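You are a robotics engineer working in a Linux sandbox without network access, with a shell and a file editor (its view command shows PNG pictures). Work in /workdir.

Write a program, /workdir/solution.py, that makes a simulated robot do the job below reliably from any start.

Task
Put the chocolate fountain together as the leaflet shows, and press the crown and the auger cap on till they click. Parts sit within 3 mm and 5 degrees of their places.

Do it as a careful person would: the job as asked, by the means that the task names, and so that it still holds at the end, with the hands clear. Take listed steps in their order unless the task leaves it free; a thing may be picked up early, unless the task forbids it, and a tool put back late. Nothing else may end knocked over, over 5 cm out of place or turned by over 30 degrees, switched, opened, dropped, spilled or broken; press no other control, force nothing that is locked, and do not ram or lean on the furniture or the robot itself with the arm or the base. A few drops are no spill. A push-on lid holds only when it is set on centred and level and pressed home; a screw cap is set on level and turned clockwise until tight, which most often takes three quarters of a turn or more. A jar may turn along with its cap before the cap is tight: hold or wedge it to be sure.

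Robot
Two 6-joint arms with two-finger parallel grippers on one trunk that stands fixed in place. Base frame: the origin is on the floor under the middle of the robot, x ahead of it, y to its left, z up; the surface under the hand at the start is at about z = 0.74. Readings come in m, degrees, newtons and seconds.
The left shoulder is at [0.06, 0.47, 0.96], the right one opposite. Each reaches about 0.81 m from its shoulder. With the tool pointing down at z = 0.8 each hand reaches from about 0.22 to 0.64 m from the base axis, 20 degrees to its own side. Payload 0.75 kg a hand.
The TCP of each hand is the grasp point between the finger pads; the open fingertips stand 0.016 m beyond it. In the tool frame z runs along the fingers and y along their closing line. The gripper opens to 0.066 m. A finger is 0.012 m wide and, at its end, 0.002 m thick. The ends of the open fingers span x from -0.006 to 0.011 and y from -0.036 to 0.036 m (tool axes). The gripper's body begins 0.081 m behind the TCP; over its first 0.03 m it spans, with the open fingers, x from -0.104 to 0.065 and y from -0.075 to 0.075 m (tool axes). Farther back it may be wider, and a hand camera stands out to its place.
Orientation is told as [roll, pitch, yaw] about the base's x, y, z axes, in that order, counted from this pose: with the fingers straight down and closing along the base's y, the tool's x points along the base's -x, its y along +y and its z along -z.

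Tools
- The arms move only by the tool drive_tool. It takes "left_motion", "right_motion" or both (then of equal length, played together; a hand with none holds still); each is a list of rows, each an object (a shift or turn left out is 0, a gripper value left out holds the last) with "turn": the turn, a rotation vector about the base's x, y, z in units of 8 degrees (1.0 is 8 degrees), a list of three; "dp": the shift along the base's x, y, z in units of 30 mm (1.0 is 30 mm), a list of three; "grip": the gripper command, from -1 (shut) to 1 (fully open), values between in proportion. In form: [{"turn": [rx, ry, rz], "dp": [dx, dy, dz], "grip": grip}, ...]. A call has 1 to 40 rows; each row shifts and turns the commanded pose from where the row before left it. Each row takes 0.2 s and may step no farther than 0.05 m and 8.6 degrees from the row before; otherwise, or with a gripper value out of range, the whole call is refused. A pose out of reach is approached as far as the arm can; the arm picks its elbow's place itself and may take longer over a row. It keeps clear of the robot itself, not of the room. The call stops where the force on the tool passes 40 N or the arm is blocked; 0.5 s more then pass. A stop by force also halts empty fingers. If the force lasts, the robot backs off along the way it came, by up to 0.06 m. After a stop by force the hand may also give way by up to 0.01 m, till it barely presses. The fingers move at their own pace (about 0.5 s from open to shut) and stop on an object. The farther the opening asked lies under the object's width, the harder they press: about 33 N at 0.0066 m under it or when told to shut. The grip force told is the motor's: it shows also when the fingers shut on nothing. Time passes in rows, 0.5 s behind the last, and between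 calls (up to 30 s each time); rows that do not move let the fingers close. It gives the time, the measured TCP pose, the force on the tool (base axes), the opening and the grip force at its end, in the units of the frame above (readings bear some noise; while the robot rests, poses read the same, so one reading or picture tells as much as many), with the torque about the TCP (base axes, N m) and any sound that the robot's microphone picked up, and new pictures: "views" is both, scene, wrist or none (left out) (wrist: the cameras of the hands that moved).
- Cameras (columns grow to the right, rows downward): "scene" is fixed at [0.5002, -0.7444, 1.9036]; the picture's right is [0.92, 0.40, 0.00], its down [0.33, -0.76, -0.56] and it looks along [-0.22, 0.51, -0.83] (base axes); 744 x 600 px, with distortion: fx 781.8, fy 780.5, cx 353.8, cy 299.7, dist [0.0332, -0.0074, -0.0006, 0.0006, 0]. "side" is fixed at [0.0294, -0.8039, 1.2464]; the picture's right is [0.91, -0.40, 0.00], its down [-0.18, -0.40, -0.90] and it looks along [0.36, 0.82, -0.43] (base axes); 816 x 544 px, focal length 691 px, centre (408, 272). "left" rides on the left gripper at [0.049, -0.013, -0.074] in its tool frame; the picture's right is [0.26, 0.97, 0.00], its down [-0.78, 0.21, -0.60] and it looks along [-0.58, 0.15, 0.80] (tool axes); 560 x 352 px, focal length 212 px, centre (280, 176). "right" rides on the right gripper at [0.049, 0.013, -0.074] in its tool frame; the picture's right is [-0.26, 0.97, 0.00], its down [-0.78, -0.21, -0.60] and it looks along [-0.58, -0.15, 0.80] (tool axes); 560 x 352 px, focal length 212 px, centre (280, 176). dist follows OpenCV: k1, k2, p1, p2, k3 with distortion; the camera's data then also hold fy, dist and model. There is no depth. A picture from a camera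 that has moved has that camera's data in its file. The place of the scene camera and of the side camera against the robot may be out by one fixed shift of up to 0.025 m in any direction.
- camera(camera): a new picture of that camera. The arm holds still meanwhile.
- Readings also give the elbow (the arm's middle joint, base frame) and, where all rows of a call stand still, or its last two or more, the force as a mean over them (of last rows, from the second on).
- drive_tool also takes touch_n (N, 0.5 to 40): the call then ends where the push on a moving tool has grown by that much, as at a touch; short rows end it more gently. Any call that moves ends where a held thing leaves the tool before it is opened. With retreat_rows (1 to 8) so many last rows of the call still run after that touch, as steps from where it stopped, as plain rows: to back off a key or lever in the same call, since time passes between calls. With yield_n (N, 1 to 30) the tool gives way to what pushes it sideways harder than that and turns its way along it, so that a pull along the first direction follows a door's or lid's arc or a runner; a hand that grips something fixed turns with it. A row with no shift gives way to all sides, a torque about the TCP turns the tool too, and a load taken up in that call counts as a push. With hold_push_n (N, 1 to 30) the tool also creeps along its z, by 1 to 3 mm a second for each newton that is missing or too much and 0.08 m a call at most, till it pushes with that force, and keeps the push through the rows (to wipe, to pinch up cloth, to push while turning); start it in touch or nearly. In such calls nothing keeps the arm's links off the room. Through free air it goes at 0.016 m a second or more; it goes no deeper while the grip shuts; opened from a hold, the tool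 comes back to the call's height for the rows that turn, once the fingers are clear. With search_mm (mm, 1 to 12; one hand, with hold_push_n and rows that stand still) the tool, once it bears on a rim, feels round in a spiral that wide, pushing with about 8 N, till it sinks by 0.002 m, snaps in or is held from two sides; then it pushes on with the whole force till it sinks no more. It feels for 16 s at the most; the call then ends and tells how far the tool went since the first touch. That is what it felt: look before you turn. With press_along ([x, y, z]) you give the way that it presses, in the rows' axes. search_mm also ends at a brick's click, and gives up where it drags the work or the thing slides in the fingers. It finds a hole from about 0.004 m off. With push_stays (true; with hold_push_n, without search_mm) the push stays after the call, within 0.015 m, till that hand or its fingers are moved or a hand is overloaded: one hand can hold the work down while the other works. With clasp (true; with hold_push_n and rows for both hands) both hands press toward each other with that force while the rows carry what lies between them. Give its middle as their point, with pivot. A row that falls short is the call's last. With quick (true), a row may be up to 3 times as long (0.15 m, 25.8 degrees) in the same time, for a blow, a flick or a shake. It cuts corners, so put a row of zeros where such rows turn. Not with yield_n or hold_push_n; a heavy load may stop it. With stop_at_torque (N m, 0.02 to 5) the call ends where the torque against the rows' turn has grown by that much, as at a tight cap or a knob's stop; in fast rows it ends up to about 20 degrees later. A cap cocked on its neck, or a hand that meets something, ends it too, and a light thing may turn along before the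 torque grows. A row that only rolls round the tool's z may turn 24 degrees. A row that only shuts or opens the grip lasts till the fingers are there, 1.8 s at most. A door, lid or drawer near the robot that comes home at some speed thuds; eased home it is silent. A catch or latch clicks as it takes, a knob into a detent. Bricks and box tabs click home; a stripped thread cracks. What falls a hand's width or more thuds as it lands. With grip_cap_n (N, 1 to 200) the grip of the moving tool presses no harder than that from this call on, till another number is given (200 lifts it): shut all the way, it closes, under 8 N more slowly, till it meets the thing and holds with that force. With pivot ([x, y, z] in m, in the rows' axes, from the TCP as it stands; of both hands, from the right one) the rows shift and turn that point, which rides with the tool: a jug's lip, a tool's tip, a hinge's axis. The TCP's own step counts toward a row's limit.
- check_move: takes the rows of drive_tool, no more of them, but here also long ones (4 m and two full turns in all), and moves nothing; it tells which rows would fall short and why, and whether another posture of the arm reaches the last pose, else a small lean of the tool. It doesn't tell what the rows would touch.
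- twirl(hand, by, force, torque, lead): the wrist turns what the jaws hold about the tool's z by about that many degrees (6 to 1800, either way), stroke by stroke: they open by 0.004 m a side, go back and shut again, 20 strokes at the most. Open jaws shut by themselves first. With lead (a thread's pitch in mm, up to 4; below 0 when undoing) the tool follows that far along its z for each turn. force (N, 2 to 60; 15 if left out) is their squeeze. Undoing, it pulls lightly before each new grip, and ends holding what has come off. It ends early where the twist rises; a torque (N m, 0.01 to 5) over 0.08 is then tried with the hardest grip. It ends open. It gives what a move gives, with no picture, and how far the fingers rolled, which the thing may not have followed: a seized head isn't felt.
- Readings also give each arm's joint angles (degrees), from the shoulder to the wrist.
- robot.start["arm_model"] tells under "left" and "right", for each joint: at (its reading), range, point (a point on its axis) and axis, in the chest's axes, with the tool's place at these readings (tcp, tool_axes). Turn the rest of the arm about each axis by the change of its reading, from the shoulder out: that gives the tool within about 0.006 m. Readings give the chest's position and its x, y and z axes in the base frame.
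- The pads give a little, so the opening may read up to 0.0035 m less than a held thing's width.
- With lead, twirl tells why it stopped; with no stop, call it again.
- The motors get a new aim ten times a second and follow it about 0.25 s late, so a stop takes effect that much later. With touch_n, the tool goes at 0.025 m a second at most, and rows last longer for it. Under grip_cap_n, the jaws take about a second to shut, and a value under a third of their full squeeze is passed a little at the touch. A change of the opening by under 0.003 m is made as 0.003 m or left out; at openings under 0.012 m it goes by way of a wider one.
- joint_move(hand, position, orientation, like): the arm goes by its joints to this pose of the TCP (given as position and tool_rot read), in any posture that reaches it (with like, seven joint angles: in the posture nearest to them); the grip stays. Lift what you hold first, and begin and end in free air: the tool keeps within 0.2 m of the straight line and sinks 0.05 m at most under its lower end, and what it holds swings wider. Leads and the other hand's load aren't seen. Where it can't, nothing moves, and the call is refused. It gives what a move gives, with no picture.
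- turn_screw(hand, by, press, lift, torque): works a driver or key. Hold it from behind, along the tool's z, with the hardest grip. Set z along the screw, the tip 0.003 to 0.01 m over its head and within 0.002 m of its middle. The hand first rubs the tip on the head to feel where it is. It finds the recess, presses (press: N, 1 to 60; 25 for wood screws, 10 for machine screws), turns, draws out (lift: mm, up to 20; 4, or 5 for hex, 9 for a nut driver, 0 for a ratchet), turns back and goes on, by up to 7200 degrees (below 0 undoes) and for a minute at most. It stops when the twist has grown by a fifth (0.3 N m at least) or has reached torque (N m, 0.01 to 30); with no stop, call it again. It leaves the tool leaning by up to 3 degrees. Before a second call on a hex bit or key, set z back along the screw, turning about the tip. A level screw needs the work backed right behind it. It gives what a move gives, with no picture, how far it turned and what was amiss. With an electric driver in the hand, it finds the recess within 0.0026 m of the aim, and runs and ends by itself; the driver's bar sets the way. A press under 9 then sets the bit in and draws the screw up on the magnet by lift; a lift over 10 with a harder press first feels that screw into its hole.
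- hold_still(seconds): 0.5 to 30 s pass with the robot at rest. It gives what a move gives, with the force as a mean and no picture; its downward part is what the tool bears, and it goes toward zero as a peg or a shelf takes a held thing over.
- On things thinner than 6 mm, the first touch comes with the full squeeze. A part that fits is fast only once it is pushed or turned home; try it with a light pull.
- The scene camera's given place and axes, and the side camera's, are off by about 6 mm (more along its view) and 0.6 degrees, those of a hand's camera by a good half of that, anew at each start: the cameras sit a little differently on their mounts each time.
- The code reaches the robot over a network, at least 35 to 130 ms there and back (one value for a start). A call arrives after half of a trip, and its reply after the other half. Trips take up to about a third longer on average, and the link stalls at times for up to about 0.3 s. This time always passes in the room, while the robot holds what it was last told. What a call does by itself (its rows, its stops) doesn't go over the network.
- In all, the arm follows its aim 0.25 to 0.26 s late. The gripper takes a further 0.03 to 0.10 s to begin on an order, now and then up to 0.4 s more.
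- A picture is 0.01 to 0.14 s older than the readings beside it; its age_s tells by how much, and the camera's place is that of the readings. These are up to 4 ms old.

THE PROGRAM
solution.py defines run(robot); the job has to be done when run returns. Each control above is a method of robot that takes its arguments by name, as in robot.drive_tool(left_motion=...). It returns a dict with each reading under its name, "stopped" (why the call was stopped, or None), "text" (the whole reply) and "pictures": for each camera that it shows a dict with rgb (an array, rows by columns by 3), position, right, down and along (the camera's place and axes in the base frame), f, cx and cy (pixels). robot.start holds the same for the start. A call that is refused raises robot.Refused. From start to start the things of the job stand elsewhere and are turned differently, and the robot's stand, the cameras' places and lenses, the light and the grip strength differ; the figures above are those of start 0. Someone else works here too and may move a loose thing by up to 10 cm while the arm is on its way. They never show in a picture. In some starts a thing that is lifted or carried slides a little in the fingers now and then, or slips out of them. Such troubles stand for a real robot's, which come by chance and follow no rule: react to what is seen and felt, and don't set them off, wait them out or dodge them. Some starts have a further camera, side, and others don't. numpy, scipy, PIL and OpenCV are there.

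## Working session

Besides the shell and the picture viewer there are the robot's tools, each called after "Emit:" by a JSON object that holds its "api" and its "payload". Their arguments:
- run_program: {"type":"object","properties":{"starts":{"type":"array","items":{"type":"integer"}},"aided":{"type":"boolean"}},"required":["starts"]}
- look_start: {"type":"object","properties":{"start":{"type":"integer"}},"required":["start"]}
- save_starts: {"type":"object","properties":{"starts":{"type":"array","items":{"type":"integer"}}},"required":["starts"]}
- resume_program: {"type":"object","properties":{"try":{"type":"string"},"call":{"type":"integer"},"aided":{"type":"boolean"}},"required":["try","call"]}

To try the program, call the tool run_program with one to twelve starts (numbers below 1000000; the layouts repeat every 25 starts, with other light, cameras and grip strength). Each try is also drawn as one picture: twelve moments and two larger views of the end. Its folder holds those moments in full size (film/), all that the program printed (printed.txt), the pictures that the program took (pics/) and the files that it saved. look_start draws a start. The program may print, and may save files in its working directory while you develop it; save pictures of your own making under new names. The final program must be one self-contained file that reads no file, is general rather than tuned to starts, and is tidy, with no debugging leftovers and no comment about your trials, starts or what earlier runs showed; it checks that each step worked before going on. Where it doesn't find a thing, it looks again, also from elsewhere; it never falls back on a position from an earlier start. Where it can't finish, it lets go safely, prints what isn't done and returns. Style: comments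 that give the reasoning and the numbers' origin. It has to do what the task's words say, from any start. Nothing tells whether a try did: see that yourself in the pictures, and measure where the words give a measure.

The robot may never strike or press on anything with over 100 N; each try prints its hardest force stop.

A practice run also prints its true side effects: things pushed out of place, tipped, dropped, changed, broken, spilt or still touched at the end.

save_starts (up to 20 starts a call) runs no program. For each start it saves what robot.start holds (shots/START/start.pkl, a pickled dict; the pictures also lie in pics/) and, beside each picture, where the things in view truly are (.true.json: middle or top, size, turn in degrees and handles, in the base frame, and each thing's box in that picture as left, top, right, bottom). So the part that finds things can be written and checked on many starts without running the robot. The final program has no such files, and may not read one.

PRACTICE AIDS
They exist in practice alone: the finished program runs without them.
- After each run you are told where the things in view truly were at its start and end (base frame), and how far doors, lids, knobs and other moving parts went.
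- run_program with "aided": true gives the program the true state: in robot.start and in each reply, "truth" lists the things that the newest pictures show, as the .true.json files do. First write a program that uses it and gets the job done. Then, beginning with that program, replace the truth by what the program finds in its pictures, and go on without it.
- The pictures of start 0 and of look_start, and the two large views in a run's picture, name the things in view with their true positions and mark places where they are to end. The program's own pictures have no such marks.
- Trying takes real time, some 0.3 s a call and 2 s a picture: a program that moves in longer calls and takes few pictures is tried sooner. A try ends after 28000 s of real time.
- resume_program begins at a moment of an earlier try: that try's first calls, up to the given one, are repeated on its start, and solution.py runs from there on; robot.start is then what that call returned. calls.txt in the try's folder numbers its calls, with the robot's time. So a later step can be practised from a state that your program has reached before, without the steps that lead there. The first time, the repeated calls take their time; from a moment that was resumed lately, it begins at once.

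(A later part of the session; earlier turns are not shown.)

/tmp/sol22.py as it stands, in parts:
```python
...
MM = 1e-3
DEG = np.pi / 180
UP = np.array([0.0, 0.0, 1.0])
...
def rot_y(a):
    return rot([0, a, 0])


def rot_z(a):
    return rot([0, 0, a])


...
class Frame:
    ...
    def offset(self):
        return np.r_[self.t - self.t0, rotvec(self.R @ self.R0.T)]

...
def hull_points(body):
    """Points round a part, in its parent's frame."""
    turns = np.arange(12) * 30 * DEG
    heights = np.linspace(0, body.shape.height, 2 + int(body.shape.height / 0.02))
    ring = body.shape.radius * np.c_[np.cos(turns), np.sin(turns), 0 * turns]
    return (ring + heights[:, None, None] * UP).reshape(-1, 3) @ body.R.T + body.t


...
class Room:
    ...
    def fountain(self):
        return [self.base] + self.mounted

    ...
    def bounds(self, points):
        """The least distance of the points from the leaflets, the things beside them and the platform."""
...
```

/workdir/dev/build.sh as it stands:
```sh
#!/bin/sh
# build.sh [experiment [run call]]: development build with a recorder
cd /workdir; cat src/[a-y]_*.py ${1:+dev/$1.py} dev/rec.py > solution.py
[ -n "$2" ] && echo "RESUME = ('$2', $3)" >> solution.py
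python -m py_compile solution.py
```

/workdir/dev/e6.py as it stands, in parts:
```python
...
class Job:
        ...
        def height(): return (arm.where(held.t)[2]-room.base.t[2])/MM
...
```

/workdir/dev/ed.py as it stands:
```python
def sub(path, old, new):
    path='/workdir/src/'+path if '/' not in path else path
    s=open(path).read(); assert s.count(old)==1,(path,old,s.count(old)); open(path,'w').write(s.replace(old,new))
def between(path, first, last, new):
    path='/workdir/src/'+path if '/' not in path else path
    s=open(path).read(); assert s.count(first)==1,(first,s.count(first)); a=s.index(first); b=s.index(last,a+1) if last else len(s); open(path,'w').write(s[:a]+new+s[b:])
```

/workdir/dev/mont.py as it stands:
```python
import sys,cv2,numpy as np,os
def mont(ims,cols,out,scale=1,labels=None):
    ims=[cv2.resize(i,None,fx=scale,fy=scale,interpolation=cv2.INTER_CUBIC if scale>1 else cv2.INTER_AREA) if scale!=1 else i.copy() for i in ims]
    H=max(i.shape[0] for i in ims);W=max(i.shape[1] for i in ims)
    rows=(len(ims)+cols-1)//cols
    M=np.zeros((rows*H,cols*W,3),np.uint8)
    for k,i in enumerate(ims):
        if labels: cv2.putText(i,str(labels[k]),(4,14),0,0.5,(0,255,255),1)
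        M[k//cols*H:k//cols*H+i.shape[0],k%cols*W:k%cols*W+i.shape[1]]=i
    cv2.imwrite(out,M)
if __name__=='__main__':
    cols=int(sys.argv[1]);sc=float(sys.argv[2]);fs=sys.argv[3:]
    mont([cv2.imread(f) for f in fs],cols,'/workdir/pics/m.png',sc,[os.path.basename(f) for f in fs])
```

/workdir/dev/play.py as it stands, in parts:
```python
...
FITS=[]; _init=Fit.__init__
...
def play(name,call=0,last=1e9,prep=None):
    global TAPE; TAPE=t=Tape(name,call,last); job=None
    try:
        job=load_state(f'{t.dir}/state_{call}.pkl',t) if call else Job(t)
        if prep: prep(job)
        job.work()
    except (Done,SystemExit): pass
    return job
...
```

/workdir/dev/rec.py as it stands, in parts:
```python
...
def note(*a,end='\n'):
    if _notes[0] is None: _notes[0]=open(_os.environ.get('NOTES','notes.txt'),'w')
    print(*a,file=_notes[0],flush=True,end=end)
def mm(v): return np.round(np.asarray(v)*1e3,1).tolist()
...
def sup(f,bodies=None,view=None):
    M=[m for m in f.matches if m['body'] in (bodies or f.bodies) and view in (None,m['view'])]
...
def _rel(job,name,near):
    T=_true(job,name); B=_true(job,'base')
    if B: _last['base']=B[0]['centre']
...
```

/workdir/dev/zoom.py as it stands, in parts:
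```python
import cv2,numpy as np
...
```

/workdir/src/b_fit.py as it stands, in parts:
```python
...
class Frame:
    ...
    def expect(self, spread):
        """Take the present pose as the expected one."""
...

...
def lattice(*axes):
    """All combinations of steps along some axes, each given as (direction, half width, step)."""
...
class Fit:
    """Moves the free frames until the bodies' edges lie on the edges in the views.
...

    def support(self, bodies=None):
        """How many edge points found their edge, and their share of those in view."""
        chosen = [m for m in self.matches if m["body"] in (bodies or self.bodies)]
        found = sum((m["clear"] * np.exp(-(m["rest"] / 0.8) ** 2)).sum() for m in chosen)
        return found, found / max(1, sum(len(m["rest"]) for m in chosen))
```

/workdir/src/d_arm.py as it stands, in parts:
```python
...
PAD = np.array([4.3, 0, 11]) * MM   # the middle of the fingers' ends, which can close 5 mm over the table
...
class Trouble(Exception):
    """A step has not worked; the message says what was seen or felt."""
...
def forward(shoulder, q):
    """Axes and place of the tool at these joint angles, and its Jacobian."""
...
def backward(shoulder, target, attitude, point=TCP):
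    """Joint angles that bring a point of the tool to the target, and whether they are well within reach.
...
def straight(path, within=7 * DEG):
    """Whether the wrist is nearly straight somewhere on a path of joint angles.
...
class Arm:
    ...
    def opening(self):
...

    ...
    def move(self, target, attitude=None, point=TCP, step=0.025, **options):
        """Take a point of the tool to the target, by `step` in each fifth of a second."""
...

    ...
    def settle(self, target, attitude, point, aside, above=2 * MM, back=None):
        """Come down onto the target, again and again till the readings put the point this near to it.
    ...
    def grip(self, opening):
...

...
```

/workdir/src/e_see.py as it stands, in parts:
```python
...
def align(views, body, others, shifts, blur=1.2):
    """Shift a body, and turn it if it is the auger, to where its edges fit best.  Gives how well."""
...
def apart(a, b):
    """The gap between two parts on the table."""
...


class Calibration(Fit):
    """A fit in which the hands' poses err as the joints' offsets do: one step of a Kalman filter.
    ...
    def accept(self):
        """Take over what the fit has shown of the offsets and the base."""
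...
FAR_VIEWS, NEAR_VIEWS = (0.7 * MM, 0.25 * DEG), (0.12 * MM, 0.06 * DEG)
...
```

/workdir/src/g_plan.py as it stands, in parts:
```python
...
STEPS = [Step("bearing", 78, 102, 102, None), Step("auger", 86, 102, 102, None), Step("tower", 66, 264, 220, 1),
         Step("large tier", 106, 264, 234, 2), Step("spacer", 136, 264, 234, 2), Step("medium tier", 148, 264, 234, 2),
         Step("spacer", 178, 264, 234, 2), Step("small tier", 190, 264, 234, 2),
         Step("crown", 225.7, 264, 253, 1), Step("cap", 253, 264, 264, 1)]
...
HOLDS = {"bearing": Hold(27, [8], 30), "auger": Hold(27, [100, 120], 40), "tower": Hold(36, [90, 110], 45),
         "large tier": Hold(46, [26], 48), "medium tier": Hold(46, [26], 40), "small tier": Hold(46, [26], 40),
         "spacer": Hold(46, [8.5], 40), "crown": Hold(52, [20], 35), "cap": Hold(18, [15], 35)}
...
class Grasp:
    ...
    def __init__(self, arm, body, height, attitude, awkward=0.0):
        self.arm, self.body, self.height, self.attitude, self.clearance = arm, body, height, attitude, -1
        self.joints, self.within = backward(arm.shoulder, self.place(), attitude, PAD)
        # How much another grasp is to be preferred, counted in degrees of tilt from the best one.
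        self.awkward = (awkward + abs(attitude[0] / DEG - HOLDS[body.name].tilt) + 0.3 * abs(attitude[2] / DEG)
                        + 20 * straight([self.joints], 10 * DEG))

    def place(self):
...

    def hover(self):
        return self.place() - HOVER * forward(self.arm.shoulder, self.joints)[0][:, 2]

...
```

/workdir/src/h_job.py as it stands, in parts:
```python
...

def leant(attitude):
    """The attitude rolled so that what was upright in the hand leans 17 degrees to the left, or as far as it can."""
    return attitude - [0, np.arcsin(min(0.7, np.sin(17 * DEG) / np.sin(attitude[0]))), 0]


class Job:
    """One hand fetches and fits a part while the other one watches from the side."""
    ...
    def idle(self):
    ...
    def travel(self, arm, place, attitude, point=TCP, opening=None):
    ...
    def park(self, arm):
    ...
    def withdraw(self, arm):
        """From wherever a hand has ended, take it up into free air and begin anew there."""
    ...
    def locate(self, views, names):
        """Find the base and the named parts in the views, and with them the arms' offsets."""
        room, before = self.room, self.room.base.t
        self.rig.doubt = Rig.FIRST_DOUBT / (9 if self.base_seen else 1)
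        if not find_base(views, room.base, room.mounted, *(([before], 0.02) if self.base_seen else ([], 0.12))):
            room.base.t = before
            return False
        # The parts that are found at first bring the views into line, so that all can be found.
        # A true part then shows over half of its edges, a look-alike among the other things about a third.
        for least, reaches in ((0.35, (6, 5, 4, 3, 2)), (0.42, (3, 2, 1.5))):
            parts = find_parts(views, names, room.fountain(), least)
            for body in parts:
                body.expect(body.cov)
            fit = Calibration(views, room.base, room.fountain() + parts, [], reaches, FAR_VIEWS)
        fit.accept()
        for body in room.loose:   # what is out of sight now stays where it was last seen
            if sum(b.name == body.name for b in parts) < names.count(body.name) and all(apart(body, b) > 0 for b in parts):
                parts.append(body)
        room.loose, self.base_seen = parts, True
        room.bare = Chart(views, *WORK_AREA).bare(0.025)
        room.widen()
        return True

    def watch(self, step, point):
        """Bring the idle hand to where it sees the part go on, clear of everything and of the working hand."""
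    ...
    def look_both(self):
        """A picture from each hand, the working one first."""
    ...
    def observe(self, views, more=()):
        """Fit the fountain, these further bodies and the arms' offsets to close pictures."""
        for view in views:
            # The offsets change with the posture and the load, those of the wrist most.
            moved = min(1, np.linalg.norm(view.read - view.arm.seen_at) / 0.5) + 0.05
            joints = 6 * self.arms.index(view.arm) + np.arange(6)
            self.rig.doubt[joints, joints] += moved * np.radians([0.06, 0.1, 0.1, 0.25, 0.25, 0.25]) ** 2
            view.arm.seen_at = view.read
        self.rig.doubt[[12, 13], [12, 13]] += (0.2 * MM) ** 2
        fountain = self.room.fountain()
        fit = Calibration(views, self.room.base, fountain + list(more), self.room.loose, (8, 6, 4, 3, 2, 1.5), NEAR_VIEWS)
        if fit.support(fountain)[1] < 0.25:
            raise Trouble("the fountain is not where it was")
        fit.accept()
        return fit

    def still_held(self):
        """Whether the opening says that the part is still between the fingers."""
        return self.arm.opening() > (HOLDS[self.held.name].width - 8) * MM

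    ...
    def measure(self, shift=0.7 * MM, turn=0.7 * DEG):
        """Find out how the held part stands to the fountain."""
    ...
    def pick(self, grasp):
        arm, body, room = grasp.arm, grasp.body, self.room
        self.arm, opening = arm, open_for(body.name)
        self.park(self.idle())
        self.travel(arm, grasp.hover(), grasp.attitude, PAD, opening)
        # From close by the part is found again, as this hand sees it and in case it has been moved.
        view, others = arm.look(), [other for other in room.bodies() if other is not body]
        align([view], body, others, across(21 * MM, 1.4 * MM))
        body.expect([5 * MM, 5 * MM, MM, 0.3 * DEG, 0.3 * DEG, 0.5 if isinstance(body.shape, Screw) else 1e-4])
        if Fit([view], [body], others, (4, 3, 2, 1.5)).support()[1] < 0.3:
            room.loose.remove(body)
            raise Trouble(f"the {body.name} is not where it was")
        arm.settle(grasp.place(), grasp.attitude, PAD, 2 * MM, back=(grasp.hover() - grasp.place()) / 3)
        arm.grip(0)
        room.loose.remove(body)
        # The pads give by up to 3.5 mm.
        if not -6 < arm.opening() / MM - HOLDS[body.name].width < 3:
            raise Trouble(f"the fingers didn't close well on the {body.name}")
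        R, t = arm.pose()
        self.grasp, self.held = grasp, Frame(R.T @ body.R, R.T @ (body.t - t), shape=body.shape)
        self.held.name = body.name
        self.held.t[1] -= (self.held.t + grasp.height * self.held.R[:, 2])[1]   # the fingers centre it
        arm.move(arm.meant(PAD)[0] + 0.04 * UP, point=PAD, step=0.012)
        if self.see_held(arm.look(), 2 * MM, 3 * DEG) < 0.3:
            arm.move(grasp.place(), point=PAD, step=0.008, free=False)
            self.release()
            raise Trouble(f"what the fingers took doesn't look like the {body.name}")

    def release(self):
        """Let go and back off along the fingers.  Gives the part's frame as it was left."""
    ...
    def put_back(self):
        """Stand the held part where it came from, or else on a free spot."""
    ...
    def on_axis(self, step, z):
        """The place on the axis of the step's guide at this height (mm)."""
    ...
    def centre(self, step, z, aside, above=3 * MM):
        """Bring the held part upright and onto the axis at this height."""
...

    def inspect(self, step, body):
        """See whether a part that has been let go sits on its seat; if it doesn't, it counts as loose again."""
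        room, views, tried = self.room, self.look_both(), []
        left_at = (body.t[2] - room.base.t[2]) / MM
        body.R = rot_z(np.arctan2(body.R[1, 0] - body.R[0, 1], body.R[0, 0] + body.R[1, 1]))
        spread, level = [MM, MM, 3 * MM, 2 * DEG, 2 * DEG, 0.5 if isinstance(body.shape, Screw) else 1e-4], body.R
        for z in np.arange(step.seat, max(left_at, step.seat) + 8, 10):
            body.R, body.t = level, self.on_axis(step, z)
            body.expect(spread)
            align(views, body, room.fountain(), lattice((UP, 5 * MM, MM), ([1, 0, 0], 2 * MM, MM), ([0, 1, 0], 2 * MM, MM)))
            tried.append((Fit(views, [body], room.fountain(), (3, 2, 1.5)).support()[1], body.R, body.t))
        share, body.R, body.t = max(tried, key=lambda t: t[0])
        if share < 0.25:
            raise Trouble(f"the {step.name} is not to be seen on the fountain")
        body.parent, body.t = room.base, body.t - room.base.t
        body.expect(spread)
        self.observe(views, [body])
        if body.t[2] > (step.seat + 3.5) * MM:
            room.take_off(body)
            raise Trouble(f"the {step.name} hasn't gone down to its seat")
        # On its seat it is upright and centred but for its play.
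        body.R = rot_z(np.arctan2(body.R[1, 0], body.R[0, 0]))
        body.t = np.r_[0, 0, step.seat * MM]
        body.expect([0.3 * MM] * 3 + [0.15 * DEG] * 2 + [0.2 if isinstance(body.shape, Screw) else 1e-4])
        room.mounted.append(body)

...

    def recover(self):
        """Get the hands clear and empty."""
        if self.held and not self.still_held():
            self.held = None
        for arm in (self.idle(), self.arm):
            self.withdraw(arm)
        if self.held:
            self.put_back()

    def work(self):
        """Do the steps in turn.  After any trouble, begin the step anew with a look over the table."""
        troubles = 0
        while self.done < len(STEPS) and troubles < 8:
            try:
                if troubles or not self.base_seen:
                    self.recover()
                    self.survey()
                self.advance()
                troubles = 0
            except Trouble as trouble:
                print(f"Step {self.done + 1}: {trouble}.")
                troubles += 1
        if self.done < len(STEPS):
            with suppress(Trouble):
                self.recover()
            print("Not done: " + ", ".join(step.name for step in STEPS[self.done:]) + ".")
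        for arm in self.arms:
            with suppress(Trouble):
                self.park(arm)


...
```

View /workdir/pics/m.png

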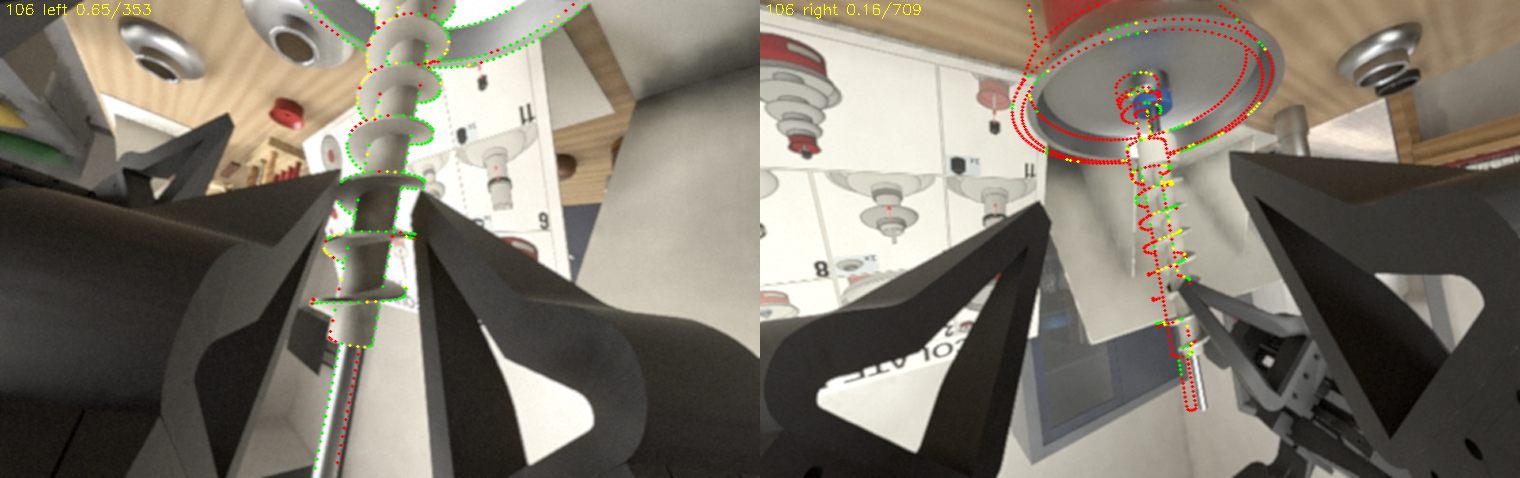

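```bash
cd /workdir; cat > dev/t9.py <<'E'
exec(open('/workdir/dev/play.py').read())
_o=Job.observe
def ob(s,views,more=()):
    b=[v.arm.offset.copy() for v in views]
    try: f=_o(s,views,more)
    finally:
        f=FITS[-1]
        print(TAPE.i,*[(v.arm.name,np.round(v.read/DEG).tolist(),np.round((v.arm.offset-x)/DEG,1).tolist(),sup(f,s.room.fountain(),v),np.round(v.tool.offset()[3:]/DEG,1).tolist()) for v,x in zip(views,b)])
    return f
Job.observe=ob
j=play('026_start30',37,260)
E
python dev/t9.py; python - <<'E'
import glob,re
for d in sorted(glob.glob('/workdir/runs/02[2456]*')):
    L=open(d+'/notes.txt').read().split('\n'); out=[]
    for l in L:
        if l.startswith('== '): nm=l.split()[-1]
        m=re.search(r'\| fountain ([\d.]+)/(\d+) ([\d.]+)/(\d+)',l)
        if m:
            a,b,c,e=map(float,m.groups())
            if (a<.45 and b>40) or (c<.45 and e>40): out.append((nm,m.group(0)[11:]))
    if out: print(d[-12:],out)
E
```

```text
69 ('left', [-63.0, 49.0, 58.0, -0.0, 31.0, 0.0], [0.1, 0.0, -0.1, 0.2, 0.2, 0.1], '0.72/313', [0.2, -0.2, -0.1]) ('right', [47.0, -11.0, 152.0, 1.0, -13.0, -0.0], [-0.7, 0.1, 0.0, 0.7, -0.1, -0.9], '0.17/448', [-0.3, -0.2, -0.6])
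73 ('left', [-62.0, 49.0, 59.0, -1.0, 30.0, -1.0], [-0.0, -0.1, 0.0, 0.1, 0.1, 0.0], '0.71/311', [0.0, -0.1, -0.1]) ('right', [47.0, -11.0, 152.0, 0.0, -13.0, -0.0], [0.2, -0.1, 0.1, -0.3, -0.0, 0.3], '0.65/455', [0.1, 0.1, 0.4])
85 ('left', [-63.0, 43.0, 70.0, -1.0, 25.0, -1.0], [-0.0, -0.0, 0.0, 0.0, 0.1, 0.0], '0.67/351', [0.1, -0.0, -0.1]) ('right', [47.0, -11.0, 152.0, -0.0, -13.0, -0.0], [0.0, 0.0, -0.0, -0.0, 0.1, 0.1], '0.71/438', [0.0, 0.1, 0.0])
106 ('left', [-63.0, 41.0, 58.0, -1.0, 33.0, -2.0], [0.0, 0.0, 0.0, 0.0, 0.0, 0.0], '0.73/87', [-0.1, 0.1, 0.0]) ('right', [47.0, -12.0, 151.0, 1.0, -11.0, -1.0], [0.0, 0.0, 0.0, 0.0, 0.0, 0.0], '0.12/447', [0.0, -0.0, -0.1])
Step 2: the fountain is not where it was.
172 ('left', [-62.0, 41.0, 58.0, -1.0, 33.0, -2.0], [0.0, -0.1, 0.0, 0.0, 0.1, 0.0], '0.73/92', [-0.0, -0.0, -0.0]) ('right', [47.0, -12.0, 151.0, -0.0, -11.0, 3.0], [-0.3, 0.1, 0.0, 0.3, 0.1, -0.4], '0.15/448', [-0.2, 0.1, -0.3])
176 ('left', [-63.0, 41.0, 58.0, -1.0, 34.0, -1.0], [-0.0, -0.0, -0.0, -0.0, -0.0, -0.0], '0.77/84', [-0.0, 0.0, -0.0]) ('right', [47.0, -12.0, 151.0, -1.0, -11.0, 4.0], [0.1, -0.0, -0.0, -0.1, 0.0, 0.1], '0.71/476', [0.0, 0.1, 0.2])
187 ('left', [-63.0, 33.0, 70.0, 0.0, 30.0, -3.0], [0.0, 0.0, 0.0, -0.0, 0.1, -0.0], '0.80/127', [0.1, 0.1, 0.0]) ('right', [47.0, -12.0, 151.0, -1.0, -11.0, 4.0], [0.0, -0.0, -0.0, -0.0, 0.0, 0.0], '0.72/439', [0.0, 0.0, 0.0])
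215 ('left', [-63.0, 33.0, 50.0, -1.0, 36.0, -0.0], [0.0, 0.0, -0.0, -0.0, -0.2, -0.0], '0.00/0', [-0.2, -0.0, 0.0]) ('right', [47.0, -26.0, 142.0, -3.0, 11.0, 6.0], [0.3, 0.1, -0.1, 1.0, -0.3, -0.2], '0.66/360', [0.8, 0.4, 0.0])
219 ('left', [-63.0, 32.0, 61.0, -1.0, 26.0, -1.0], [0.0, 0.0, -0.0, -0.0, 0.0, -0.0], '0.00/0', [0.0, 0.1, 0.0]) ('right', [47.0, -26.0, 142.0, -3.0, 11.0, 6.0], [0.0, -0.0, -0.0, -0.0, 0.0, -0.1], '0.65/324', [-0.1, -0.1, 0.1])
251 ('left', [-63.0, 32.0, 89.0, -5.0, -3.0, 4.0], [0.0, -0.0, 0.0, 0.2, 0.1, 0.4], '0.64/151', [0.3, -0.4, -0.3]) ('right', [47.0, -25.0, 142.0, -2.0, 11.0, 5.0], [0.0, 0.0, 0.0, 0.0, -0.0, -0.0], '0.78/144', [-0.0, 0.0, 0.0])
s/022_start0 [('crown', '0.42/201 0.34/211'), ('cap', '0.41/158 0.65/249')]
s/022_start3 [('crown', '0.33/188 0.38/166'), ('crown', '0.34/184 0.40/188')]
s/022_start8 [('spacer', '0.37/89 0.49/255'), ('spacer', '0.52/351 0.44/198')]
s/024_start1 [('crown', '0.28/189 0.39/187')]
/024_start14 [('cap', '0.36/173 0.61/260')]
s/024_start5 [('bearing', '0.68/296 0.17/449'), ('auger', '0.74/120 0.15/430'), ('tower', '0.00/0 0.27/356'), ('tier', '0.34/237 0.71/164')]
s/024_start7 [('crown', '0.36/199 0.32/187'), ('crown', '0.43/203 0.33/193')]
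/025_start18 [('tower', '0.31/82 0.78/131'), ('tower', '0.31/141 0.75/135'), ('tower', '0.27/172 0.79/146')]
/025_start21 [('tower', '0.38/195 0.73/138'), ('spacer', '0.34/311 0.64/200'), ('spacer', '0.40/306 0.54/189'), ('spacer', '0.38/305 0.50/187'), ('spacer', '0.36/303 0.49/185')]
/025_start22 [('tower', '0.25/43 0.86/149'), ('tier', '0.00/0 0.37/215'), ('tier', '0.00/0 0.43/161'), ('tier', '0.88/207 0.41/162'), ('spacer', '0.78/93 0.31/246'), ('spacer', '0.80/98 0.32/220'), ('spacer', '0.48/299 0.18/190'), ('spacer', '0.50/280 0.20/192'), ('spacer', '0.73/346 0.34/236'), ('tier', '0.00/0 0.34/268'), ('tier', '0.38/10 0.42/211'), ('tier', '0.86/173 0.27/148'), ('spacer', '0.23/65 0.78/277')]
/025_start25 [('tower', '0.33/30 0.40/350'), ('tower', '0.00/0 0.39/371'), ('tower', '0.34/29 0.38/331'), ('tower', '0.00/0 0.36/357'), ('tower', '0.13/159 0.80/143')]
s/025_start5 [('bearing', '0.72/310 0.20/449'), ('auger', '0.73/62 0.19/459'), ('auger', '0.38/84 0.77/454'), ('tower', '0.40/104 0.82/147'), ('crown', '0.30/188 0.36/194')]
/026_start23 [('crown', '0.43/135 0.72/244'), ('crown', '0.46/192 0.43/199')]
/026_start24 [('spacer', '0.26/118 0.79/271'), ('spacer', '0.31/148 0.78/254'), ('crown', '0.38/193 0.45/198')]
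/026_start29 [('crown', '0.39/190 0.45/207')]
/026_start30 [('bearing', '0.72/313 0.17/448'), ('auger', '0.73/92 0.15/448')]
/026_start34 [('tier', '0.29/193 0.71/160')]
```

```bash
cd /workdir; python - <<'E'
import glob,re,collections
sh=collections.defaultdict(list); tl=collections.defaultdict(list); zz=collections.defaultdict(list)
for d in sorted(glob.glob('runs/02[246]*')):
    L=open(d+'/notes.txt').read().split('\n')
    for i,l in enumerate(L):
        if l.startswith('== '): name=re.sub(r'.*t=\d+ ','',l)
        if 'released' in l:
            m=re.search(r'see  \[.*?, .*?, (.*?)\] \[(.*?), (.*?)\] .* ([\d.]+)/(\d+) ([\d.]+)/(\d+) \| fountain',L[i+1])
            if m:
                z,x,y,a,b,c,e=map(float,m.groups()); sh[name].append(round((a*b+c*e)/max(1,b+e),2)); tl[name].append(round((x*x+y*y)**.5,1)); zz[name].append(z)
for k,v in sh.items(): print(k,sorted(v)[:6],len(v),sorted(tl[k])[-4:],min(zz[k]),max(zz[k]))
E
cat dev/e9.py dev/e8.py
```

```text
bearing [0.66, 0.68, 0.68, 0.68, 0.68, 0.68] 28 [1.7, 2.2, 2.6, 2.6] 77.4 78.3
auger [0.54, 0.58, 0.61, 0.63, 0.65, 0.65] 28 [0.2, 0.2, 0.4, 0.6] 84.7 86.6
tower [0.64, 0.7, 0.7, 0.74, 0.75, 0.76] 27 [0.3, 0.4, 0.4, 0.5] 66.1 68.2
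large tier [0.56, 0.56, 0.58, 0.59, 0.6, 0.61] 27 [0.6, 0.6, 0.7, 0.8] 104.9 108.2
spacer [0.62, 0.63, 0.63, 0.65, 0.66, 0.66] 54 [2.2, 2.3, 2.5, 2.6] 135.4 178.4
medium tier [0.57, 0.61, 0.62, 0.63, 0.63, 0.65] 27 [0.6, 0.8, 0.8, 0.9] 147.4 148.9
small tier [0.65, 0.66, 0.67, 0.67, 0.68, 0.68] 27 [0.6, 0.6, 0.8, 0.9] 189.6 190.3
crown [0.66, 0.67, 0.67, 0.67, 0.72, 0.73] 26 [0.4, 0.4, 0.5, 0.5] 225.3 225.8
cap [0.79, 0.79, 0.8, 0.8, 0.83, 0.83] 24 [1.1, 1.1, 1.2, 1.6] 254.9 255.5

def _lower(self, step):
    rs = np.random.RandomState(1)
    for i in range(14):
        self.centre(step, step.mouth + 6, 2.5 * MM)
        self.measure()
        self.hook(step, *((0, 0) if i < 4 else rs.uniform(-2, 2, 2)))
    return
Job.lower = _lower
def _inspect(self, *a): raise SystemExit
Job.inspect = _inspect

FLANK = np.array([11.5, 0, 5]) * MM
def _cap(s): return [(t['centre'], t.get('tilt')) for t in s.rig.reading.get('truth', []) if t['name'] == 'auger cap']
def _press(self, step):
    arm = self.arm; top = step.seat + 20
    att = np.radians([78., 0, 0])
    self.travel(arm, self.on_axis(step, top + 25), att, FLANK, 4 * MM)
    note('joints', np.degrees(arm.joints()).round(1))
    self.observe(self.look_both())
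    for tilt in (66, 70, 74, 77, 80, 83, 86, 79):
        att = np.radians([tilt, 0., 0])
        arm.settle(self.on_axis(step, top + 4), att, FLANK, MM)
        arm.move(self.on_axis(step, top - 6), point=FLANK, step=0.004, free=False)
        self.look_both()
        R, t = arm.pose()
        note('tilt', tilt, np.degrees(np.arccos(-R[2, 2])).round(1), _cap(self))
    _d = Arm.drive
    def d(s, *a, **k):
        _d(s, *a, **k); note('       ', np.degrees(np.arccos(-s.pose()[0][2, 2])).round(1), _cap(self))
    Arm.drive = d
    try: arm.push(FLANK, 36)
    except Trouble: pass
    Arm.drive = _d
    self.look_both()
    arm.move(self.on_axis(step, top + 25), point=FLANK, step=0.012)
    note(_cap(self))
    raise SystemExit
Job.press = _press
```

```bash
cd /workdir; PYTHONPATH=dev python - <<'E'
from ed import *
# A: last bit of a pick without learning or repeats
sub('h_job.py','''        arm.settle(grasp.place(), grasp.attitude, PAD, 2 * MM, back=(grasp.hover() - grasp.place()) / 3)
''','''        back = (grasp.hover() - grasp.place()) / 3
        arm.settle(grasp.place() + back / 2, grasp.attitude, PAD, 2 * MM, back=back)
        arm.move(grasp.place(), point=PAD, step=0.004, free=False)   # the fingertips may meet the table
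''')
# observe: second try with the wrist's play
between('h_job.py','''        fountain = self.room.fountain()
        fit = Calibration(''','''        if fit.support(fountain)[1] < 0.25:''','''        fountain = self.room.fountain()
        for reaches in ((8, 6, 4, 3, 2, 1.5), (14, 11, 8, 6, 4, 3, 2, 1.5)):
            fit = Calibration(views, self.room.base, fountain + list(more), self.room.loose, reaches, NEAR_VIEWS)
            lost = [view for view in views if fit.missed(fountain, view)]
            if not lost:
                break
            for view in lost:   # the play in a nearly straight wrist can roll a picture by two degrees
                rolls = 6 * self.arms.index(view.arm) + np.array([3, 5])
                self.rig.doubt[rolls, rolls] += (1.5 * DEG) ** 2
''')
between('b_fit.py','    def support(self','\n\n\n' if False else None,'''    def support(self, bodies=None, view=None):
        """How many edge points found their edge, and their share of those in view."""
        chosen = [m for m in self.matches if m["body"] in (bodies or self.bodies) and view in (None, m["view"])]
        found = sum((m["clear"] * np.exp(-(m["rest"] / 0.8) ** 2)).sum() for m in chosen)
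        return found, found / max(1, sum(len(m["rest"]) for m in chosen))

    def missed(self, bodies, view):
        """Whether a view that should show much of these bodies matches them no better than by chance."""
        found, share = self.support(bodies, view)
        return share < 0.25 and found > 150 * share


''')
# area rule
sub('h_job.py','''        fit.accept()
        for body in room.loose:''','''        fit.accept()
        if self.base_seen:   # only a clear match is followed in among the other things
            parts = [body for body in parts if body.merit > 0.52 or room.bounds(hull_points(body)) > 0]
        for body in room.loose:''')
# B and the drop
between('h_job.py','    def recover(self)','    def work(','''    def recover(self):
        """Get the hands clear and empty."""
        if self.held and not self.still_held():
            body, step = self.release(), STEPS[self.done]
            if body.name == step.name and apart(body, self.room.base) < -self.room.base.shape.radius:
                with suppress(Trouble):   # it has slipped out over the fountain, and may have fallen onto it
                    self.inspect(step, body)
        for arm in (self.idle(), self.arm):
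            self.withdraw(arm)
        if self.held:
            self.put_back()
            self.park(self.arm)

''')
between('h_job.py','    def inspect(self','        body.parent, body.t = room.base','''    def find_on_guide(self, step, body, views):
        """Put a part that has left the hand where the views show it.  Gives the share of its edges seen."""
        fountain, tried = self.room.fountain(), []
        level = rot_z(np.arctan2(body.R[1, 0] - body.R[0, 1], body.R[0, 0] + body.R[1, 1]))
        left_at = max(step.seat, (body.t[2] - self.room.base.t[2]) / MM)
        # Mostly it is on its seat or has stuck on the way down; if it fell, it may hang aslant on the guide's end.
        sliding = [(z, level, 2 * MM, MM) for z in np.arange(step.seat, left_at + 8, 10)]
        hanging = [(z, rot_z(way) @ rot_y(lean) @ rot_z(-way) @ level, 14 * MM, 2 * MM) for z in {step.seat + 4, step.mouth}
                   for lean in np.radians([7, 17, 27]) for way in np.arange(0, 360, 45) * DEG]
        for poses in (sliding, hanging):
            for z, body.R, aside, grain in poses:
                body.t = self.on_axis(step, z)
                align(views, body, fountain, lattice((UP, 6 * MM, grain), ([1, 0, 0], aside, grain), ([0, 1, 0], aside, grain)))
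                body.expect(on_guide(body))
                tried.append((Fit(views, [body], fountain, (3, 2, 1.5)).support()[1], body.R, body.t))
            share, body.R, body.t = max(tried, key=lambda t: t[0])
            if share > 0.52:
                break
        return share

    def inspect(self, step, body):
        """See whether a part that has been let go sits on its seat; if it doesn't, it counts as loose again."""
        room, views = self.room, self.look_both()
        if self.find_on_guide(step, body, views) < 0.4:
            raise Trouble(f"the {step.name} is not to be seen on the fountain")
''')
sub('h_job.py','''        body.expect(spread)
        self.observe(views, [body])
        if body.t[2] > (step.seat + 3.5) * MM:''','''        body.expect(on_guide(body))
        self.observe(views, [body])
        if body.t[2] > (step.seat + 3.5) * MM or np.hypot(*body.t[:2]) > 4 * MM or body.R[2, 2] < np.cos(8 * DEG):''')
sub('h_job.py','''def leant(attitude):''','''def on_guide(body):
    """How far a fit may move a part that has been found on its guide; only the auger's turn about its axis shows."""
    return [MM, MM, 3 * MM, 3 * DEG, 3 * DEG, 0.5 if isinstance(body.shape, Screw) else 1e-4]


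def leant(attitude):''')
sub('g_plan.py','''        self.awkward = (awkward + abs(attitude[0] / DEG - HOLDS[body.name].tilt) + 0.3 * abs(attitude[2] / DEG)
                        + 20 * straight([self.joints], 10 * DEG))
''','''        # On a part that hangs aslant both fingers should close at the same height.
        self.awkward = (awkward + abs(attitude[0] / DEG - HOLDS[body.name].tilt) + 0.3 * abs(attitude[2] / DEG)
                        + 20 * straight([self.joints], 10 * DEG) + 200 * abs(self.axes[:, 1] @ body.R[:, 2]))
''')
sub('g_plan.py','''        self.joints, self.within = backward(arm.shoulder, self.place(), attitude, PAD)
''','''        self.joints, self.within = backward(arm.shoulder, self.place(), attitude, PAD)
        self.axes = forward(arm.shoulder, self.joints)[0]
''')
sub('g_plan.py','''HOVER * forward(self.arm.shoulder, self.joints)[0][:, 2]''','''HOVER * self.axes[:, 2]''')
E
tail -20 src/b_fit.py; ls runs/026_start19 | head -30; sh dev/build.sh; python dev/t9.py | cut -c1-250 | head -5
```

```text
        for i, frame in enumerate(self.free):
            frame.t = frame.t + step[6 * i:6 * i + 3]
            frame.R = rot(step[6 * i + 3:6 * i + 6]) @ frame.R

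    def spread(self, frame):
        i = 6 * self.free.index(frame)
        return self.cov[i:i + 6, i:i + 6]

    def support(self, bodies=None, view=None):
        """How many edge points found their edge, and their share of those in view."""
        chosen = [m for m in self.matches if m["body"] in (bodies or self.bodies) and view in (None, m["view"])]
        found = sum((m["clear"] * np.exp(-(m["rest"] / 0.8) ** 2)).sum() for m in chosen)
        return found, found / max(1, sum(len(m["rest"]) for m in chosen))

    def missed(self, bodies, view):
        """Whether a view that should show much of these bodies matches them no better than by chance."""
        found, share = self.support(bodies, view)
        return share < 0.25 and found > 150 * share


calls.txt
film
film.png
log.pkl
notes.txt
pics
printed.txt
solution.py
state_102.pkl
state_137.pkl
state_180.pkl
state_238.pkl
state_280.pkl
state_312.pkl
state_348.pkl
state_38.pkl
state_383.pkl
state_468.pkl
state_532.pkl
state_596.pkl
state_660.pkl
state_724.pkl
state_788.pkl
state_852.pkl
Step 1: the left arm didn't get to where it was sent.
Step 1: the left arm didn't get to where it was sent.
Step 1: the left arm didn't get to where it was sent.
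Step 1: the left arm didn't get to where it was sent.
Step 1: the left arm didn't get to where it was sent.
```

```bash
cd /workdir; cat > dev/e10.py <<'E'

_thread = Job.thread; _dropped = set()
def _thr(self, step):
    if self.done not in _dropped and 2 <= self.done <= 8:
        _dropped.add(self.done); rs = np.random.RandomState(int(self.rig.reading['time_s'] * 10))
        self.travel(self.arm, self.on_axis(step, step.over + 12), self.level(), self.held.t)
        self.watch(step, self.held.t)
        self.measure(2 * MM, 2 * DEG)
        k = rs.randint(3)
        if k > 0: self.centre(step, step.over + 5, 2 * MM)
        if k > 1: self.centre(step, step.mouth + 6, 2.5 * MM)
        self.arm.grip(self.arm.opening() + 6 * MM); self.arm.grip(0)
        note('  DROPPED', k, mm(self.arm.opening()), _rel(self, step.name, self.on_axis(step, 240)))
        if not self.still_held(): raise Trouble('test drop')
    _thread(self, step)
Job.thread = _thr
E
sh dev/build.sh e10
```

```text
(no output)
```

Emit:
{"api": "run_program", "payload": {"starts": [46,49,55,27], "aided": true}}

```text
start 46: the program ran to its end; ended at 1350 s after 940 calls; force stops 0; side effects: none; picture: runs/027_start46/film.png
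truly, at the start (base frame, m): fountain base middle [0.517, 0.024, 0.791], turned -86.0 degrees; auger bearing middle [0.366, 0.023, 0.744], turned -10.0 degrees; fountain auger middle [0.536, 0.151, 0.829], turned -124.0 degrees; fountain tower middle [0.566, 0.301, 0.824], turned 102.0 degrees; large tier middle [0.545, -0.163, 0.755], turned -90.0 degrees; tier spacer middle [0.409, 0.177, 0.746], turned 154.0 degrees; medium tier middle [0.412, -0.311, 0.755], turned 89.0 degrees; tier spacer middle [0.391, -0.185, 0.746], turned 131.0 degrees; small tier middle [0.486, 0.332, 0.755], turned -83.0 degrees; fountain crown middle [0.533, -0.313, 0.751], turned -34.0 degrees; auger cap middle [0.366, 0.066, 0.75], turned -11.0 degrees; leaflet middle [0.726, 0.215, 0.873], turned 90.0 degrees
truly, at the end (base frame, m): fountain base middle [0.517, 0.024, 0.791], turned -86.0 degrees; auger bearing middle [0.518, 0.024, 0.822], turned 20.0 degrees; fountain auger middle [0.517, 0.025, 0.915], turned -129.0 degrees; fountain tower middle [0.517, 0.025, 0.89], turned 84.0 degrees; large tier middle [0.516, 0.025, 0.861], turned -69.0 degrees; tier spacer middle [0.516, 0.025, 0.882], turned 152.0 degrees; medium tier middle [0.516, 0.025, 0.903], turned 144.0 degrees; tier spacer middle [0.517, 0.024, 0.972], turned 144.0 degrees; small tier middle [0.486, 0.332, 0.755], turned -83.0 degrees; fountain crown middle [0.533, -0.313, 0.751], turned -34.0 degrees; auger cap middle [0.366, 0.066, 0.75], turned -11.0 degrees; carousel post middle [0.614, -0.501, 0.819], turned -90.0 degrees
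Step 3: test drop.
Step 4: test drop.
Step 5: test drop.
Step 6: test drop.
Step 7: test drop.
Step 7: the fingers didn't close well on the spacer.
Step 7: the spacer is not to be seen.
Step 7: the spacer is not to be seen.
Step 7: the spacer is not to be seen.
Step 7: the spacer is not to be seen.
Step 7: the spacer is not to be seen.
Step 7: the spacer is not to be seen.
Not done: spacer, small tier, crown, cap.

start 49: the program ran to its end; ended at 760 s after 517 calls; force stops 0; side effects: none; picture: runs/027_start49/film.png
truly, at the start (base frame, m): fountain base middle [0.385, -0.05, 0.791], turned -90.0 degrees; auger bearing middle [0.315, 0.091, 0.744], turned 144.0 degrees; fountain auger middle [0.442, 0.097, 0.829], turned -74.0 degrees; fountain tower middle [0.244, 0.248, 0.824], turned 35.0 degrees; large tier middle [0.415, -0.241, 0.755], turned -94.0 degrees; tier spacer middle [0.362, 0.241, 0.746], turned -90.0 degrees; medium tier middle [0.278, -0.392, 0.755], turned 88.0 degrees; tier spacer middle [0.308, -0.231, 0.746], turned 106.0 degrees; small tier middle [0.348, 0.328, 0.755], turned 34.0 degrees; fountain crown middle [0.404, -0.437, 0.751], turned -90.0 degrees; auger cap middle [0.277, 0.038, 0.75], turned -145.0 degrees; leaflet middle [0.576, 0.165, 0.873], turned 90.0 degrees; leaflet middle [0.591, -0.267, 0.873], turned -89.0 degrees; carousel post middle [0.464, -0.551, 0.819], turned -90.0 degrees
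truly, at the end (base frame, m): fountain base middle [0.385, -0.05, 0.791], turned -90.0 degrees; auger bearing middle [0.385, -0.05, 0.822], turned 109.0 degrees; fountain auger middle [0.385, -0.051, 0.915], turned -119.0 degrees; fountain tower middle [0.385, -0.05, 0.89], turned 24.0 degrees; large tier middle [0.485, -0.167, 0.755], turned -110.0 degrees; tier spacer middle [0.362, 0.241, 0.746], turned -90.0 degrees; medium tier middle [0.278, -0.392, 0.755], turned 88.0 degrees; tier spacer middle [0.308, -0.231, 0.746], turned 106.0 degrees; small tier middle [0.348, 0.328, 0.755], turned 34.0 degrees; fountain crown middle [0.404, -0.437, 0.751], turned -90.0 degrees; auger cap middle [0.277, 0.038, 0.75], turned -145.0 degrees; carousel post middle [0.464, -0.551, 0.819], turned -90.0 degrees; carousel spindle middle [0.464, -0.62, 0.832], turned -90.0 degrees; carousel candle middle [0.516, -0.551, 0.778], turned -90.0 degrees; carousel post middle [0.464, -0.689, 0.819], turned -90.0 degrees; carousel candle middle [0.516, -0.597, 0.778], turned -90.0 degrees
Step 3: test drop.
Step 4: the fingers didn't close well on the large tier.
Step 4: the fingers didn't close well on the large tier.
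Step 4: the fingers didn't close well on the large tier.
Step 4: the large tier is not where it was.
Step 4: the large tier is not where it was.
Step 4: the large tier is not where it was.
Step 4: the large tier is not where it was.
Step 4: the large tier is not where it was.
Not done: large tier, spacer, medium tier, spacer, small tier, crown, cap.

start 55: the program ran to its end; ended at 921 s after 627 calls; force stops 0; side effects: none; picture: runs/027_start55/film.png
truly, at the start (base frame, m): fountain base middle [0.379, -0.145, 0.791], turned -91.0 degrees; auger bearing middle [0.413, 0.025, 0.744], turned -139.0 degrees; fountain auger middle [0.323, -0.026, 0.829], turned -96.0 degrees; fountain tower middle [0.425, 0.179, 0.824], turned -175.0 degrees; large tier middle [0.386, -0.339, 0.755], turned -96.0 degrees; tier spacer middle [0.312, 0.239, 0.746], turned -29.0 degrees; medium tier middle [0.28, -0.516, 0.755], turned -7.0 degrees; tier spacer middle [0.242, -0.406, 0.746], turned -168.0 degrees; small tier middle [0.307, 0.127, 0.755], turned 154.0 degrees; fountain crown middle [0.433, -0.497, 0.751], turned -8.0 degrees; auger cap middle [0.234, -0.018, 0.75], turned 173.0 degrees; leaflet middle [0.576, 0.065, 0.873], turned 90.0 degrees; leaflet middle [0.588, -0.376, 0.873], turned -89.0 degrees; carousel post middle [0.464, -0.651, 0.819], turned -90.0 degrees; carousel candle middle [0.516, -0.651, 0.778], turned -90.0 degrees; carousel spindle middle [0.464, -0.72, 0.832], turned -90.0 degrees
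truly, at the end (base frame, m): fountain base middle [0.379, -0.145, 0.791], turned -91.0 degrees; auger bearing middle [0.379, -0.145, 0.822], turned 165.0 degrees; fountain auger middle [0.379, -0.145, 0.915], turned -95.0 degrees; fountain tower middle [0.38, -0.145, 0.89], turned 175.0 degrees; large tier middle [0.38, -0.145, 0.861], turned 0.0 degrees; tier spacer middle [0.312, 0.239, 0.746], turned -29.0 degrees; medium tier middle [0.28, -0.516, 0.755], turned -7.0 degrees; tier spacer middle [0.377, -0.144, 0.975], turned -9.0 degrees; small tier middle [0.307, 0.127, 0.755], turned 154.0 degrees; fountain crown middle [0.433, -0.497, 0.751], turned -8.0 degrees; auger cap middle [0.234, -0.018, 0.75], turned 173.0 degrees; leaflet middle [0.588, -0.376, 0.873], turned -89.0 degrees; carousel post middle [0.464, -0.651, 0.819], turned -90.0 degrees; carousel spindle middle [0.464, -0.72, 0.832], turned -90.0 degrees; carousel candle middle [0.516, -0.651, 0.778], turned -90.0 degrees
Step 3: test drop.
Step 4: test drop.
Step 5: test drop.
Step 5: no hand can get at the spacer.
Step 5: no hand can get at the spacer.
Step 5: no hand can get at the spacer.
Step 5: no hand can get at the spacer.
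Step 5: no hand can get at the spacer.
Step 5: no hand can get at the spacer.
Step 5: no hand can get at the spacer.
Not done: spacer, medium tier, spacer, small tier, crown, cap.

start 27: the program ran to its end; ended at 1132 s after 742 calls; force stops 0; side effects: none; picture: runs/027_start27/film.png
truly, at the start (base frame, m): fountain base middle [0.385, 0.0, 0.791], turned -90.0 degrees; auger bearing middle [0.43, 0.258, 0.744], turned 86.0 degrees; fountain auger middle [0.388, 0.139, 0.829], turned -92.0 degrees; fountain tower middle [0.357, 0.376, 0.824], turned 171.0 degrees; large tier middle [0.409, -0.182, 0.755], turned -87.0 degrees; tier spacer middle [0.259, -0.042, 0.746], turned -67.0 degrees; medium tier middle [0.264, -0.263, 0.755], turned -112.0 degrees; tier spacer middle [0.253, -0.14, 0.746], turned -48.0 degrees; small tier middle [0.303, 0.203, 0.755], turned 14.0 degrees; fountain crown middle [0.432, -0.315, 0.751], turned 41.0 degrees; auger cap middle [0.331, -0.413, 0.75], turned 176.0 degrees; leaflet middle [0.576, 0.215, 0.873], turned 90.0 degrees; leaflet middle [0.595, -0.22, 0.873], turned -90.0 degrees; carousel post middle [0.464, -0.501, 0.819], turned -90.0 degrees; carousel candle middle [0.516, -0.501, 0.778], turned -90.0 degrees; carousel spindle middle [0.464, -0.57, 0.832], turned -90.0 degrees
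truly, at the end (base frame, m): fountain base middle [0.382, 0.001, 0.791], turned -87.0 degrees; auger bearing middle [0.383, 0.001, 0.822], turned 35.0 degrees; fountain auger middle [0.382, 0.002, 0.915], turned -110.0 degrees; fountain tower middle [0.382, 0.001, 0.89], turned 158.0 degrees; large tier middle [0.383, 0.001, 0.861], turned -50.0 degrees; tier spacer middle [0.382, 0.011, 0.985], turned -124.0 degrees; medium tier middle [0.264, -0.263, 0.755], turned -112.0 degrees; tier spacer middle [0.388, -0.002, 0.973], turned -65.0 degrees; small tier middle [0.303, 0.203, 0.755], turned 14.0 degrees; fountain crown middle [0.432, -0.315, 0.751], turned 41.0 degrees; auger cap middle [0.331, -0.413, 0.75], turned 176.0 degrees; carousel post middle [0.464, -0.501, 0.819], turned -90.0 degrees; carousel spindle middle [0.464, -0.57, 0.832], turned -90.0 degrees; carousel candle middle [0.516, -0.501, 0.778], turned -90.0 degrees; carousel post middle [0.464, -0.639, 0.819], turned -90.0 degrees; carousel candle middle [0.516, -0.547, 0.778], turned -90.0 degrees
Step 3: test drop.
Step 4: test drop.
Step 5: test drop.
Step 5: the fingers didn't close well on the spacer.
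Step 5: the spacer is gone from the hand.
Step 5: the spacer is not to be seen.
Step 5: the spacer is not to be seen.
Step 5: the spacer is not to be seen.
Step 5: the spacer is not to be seen.
Step 5: the spacer is not to be seen.
Not done: spacer, medium tier, spacer, small tier, crown, cap.
```

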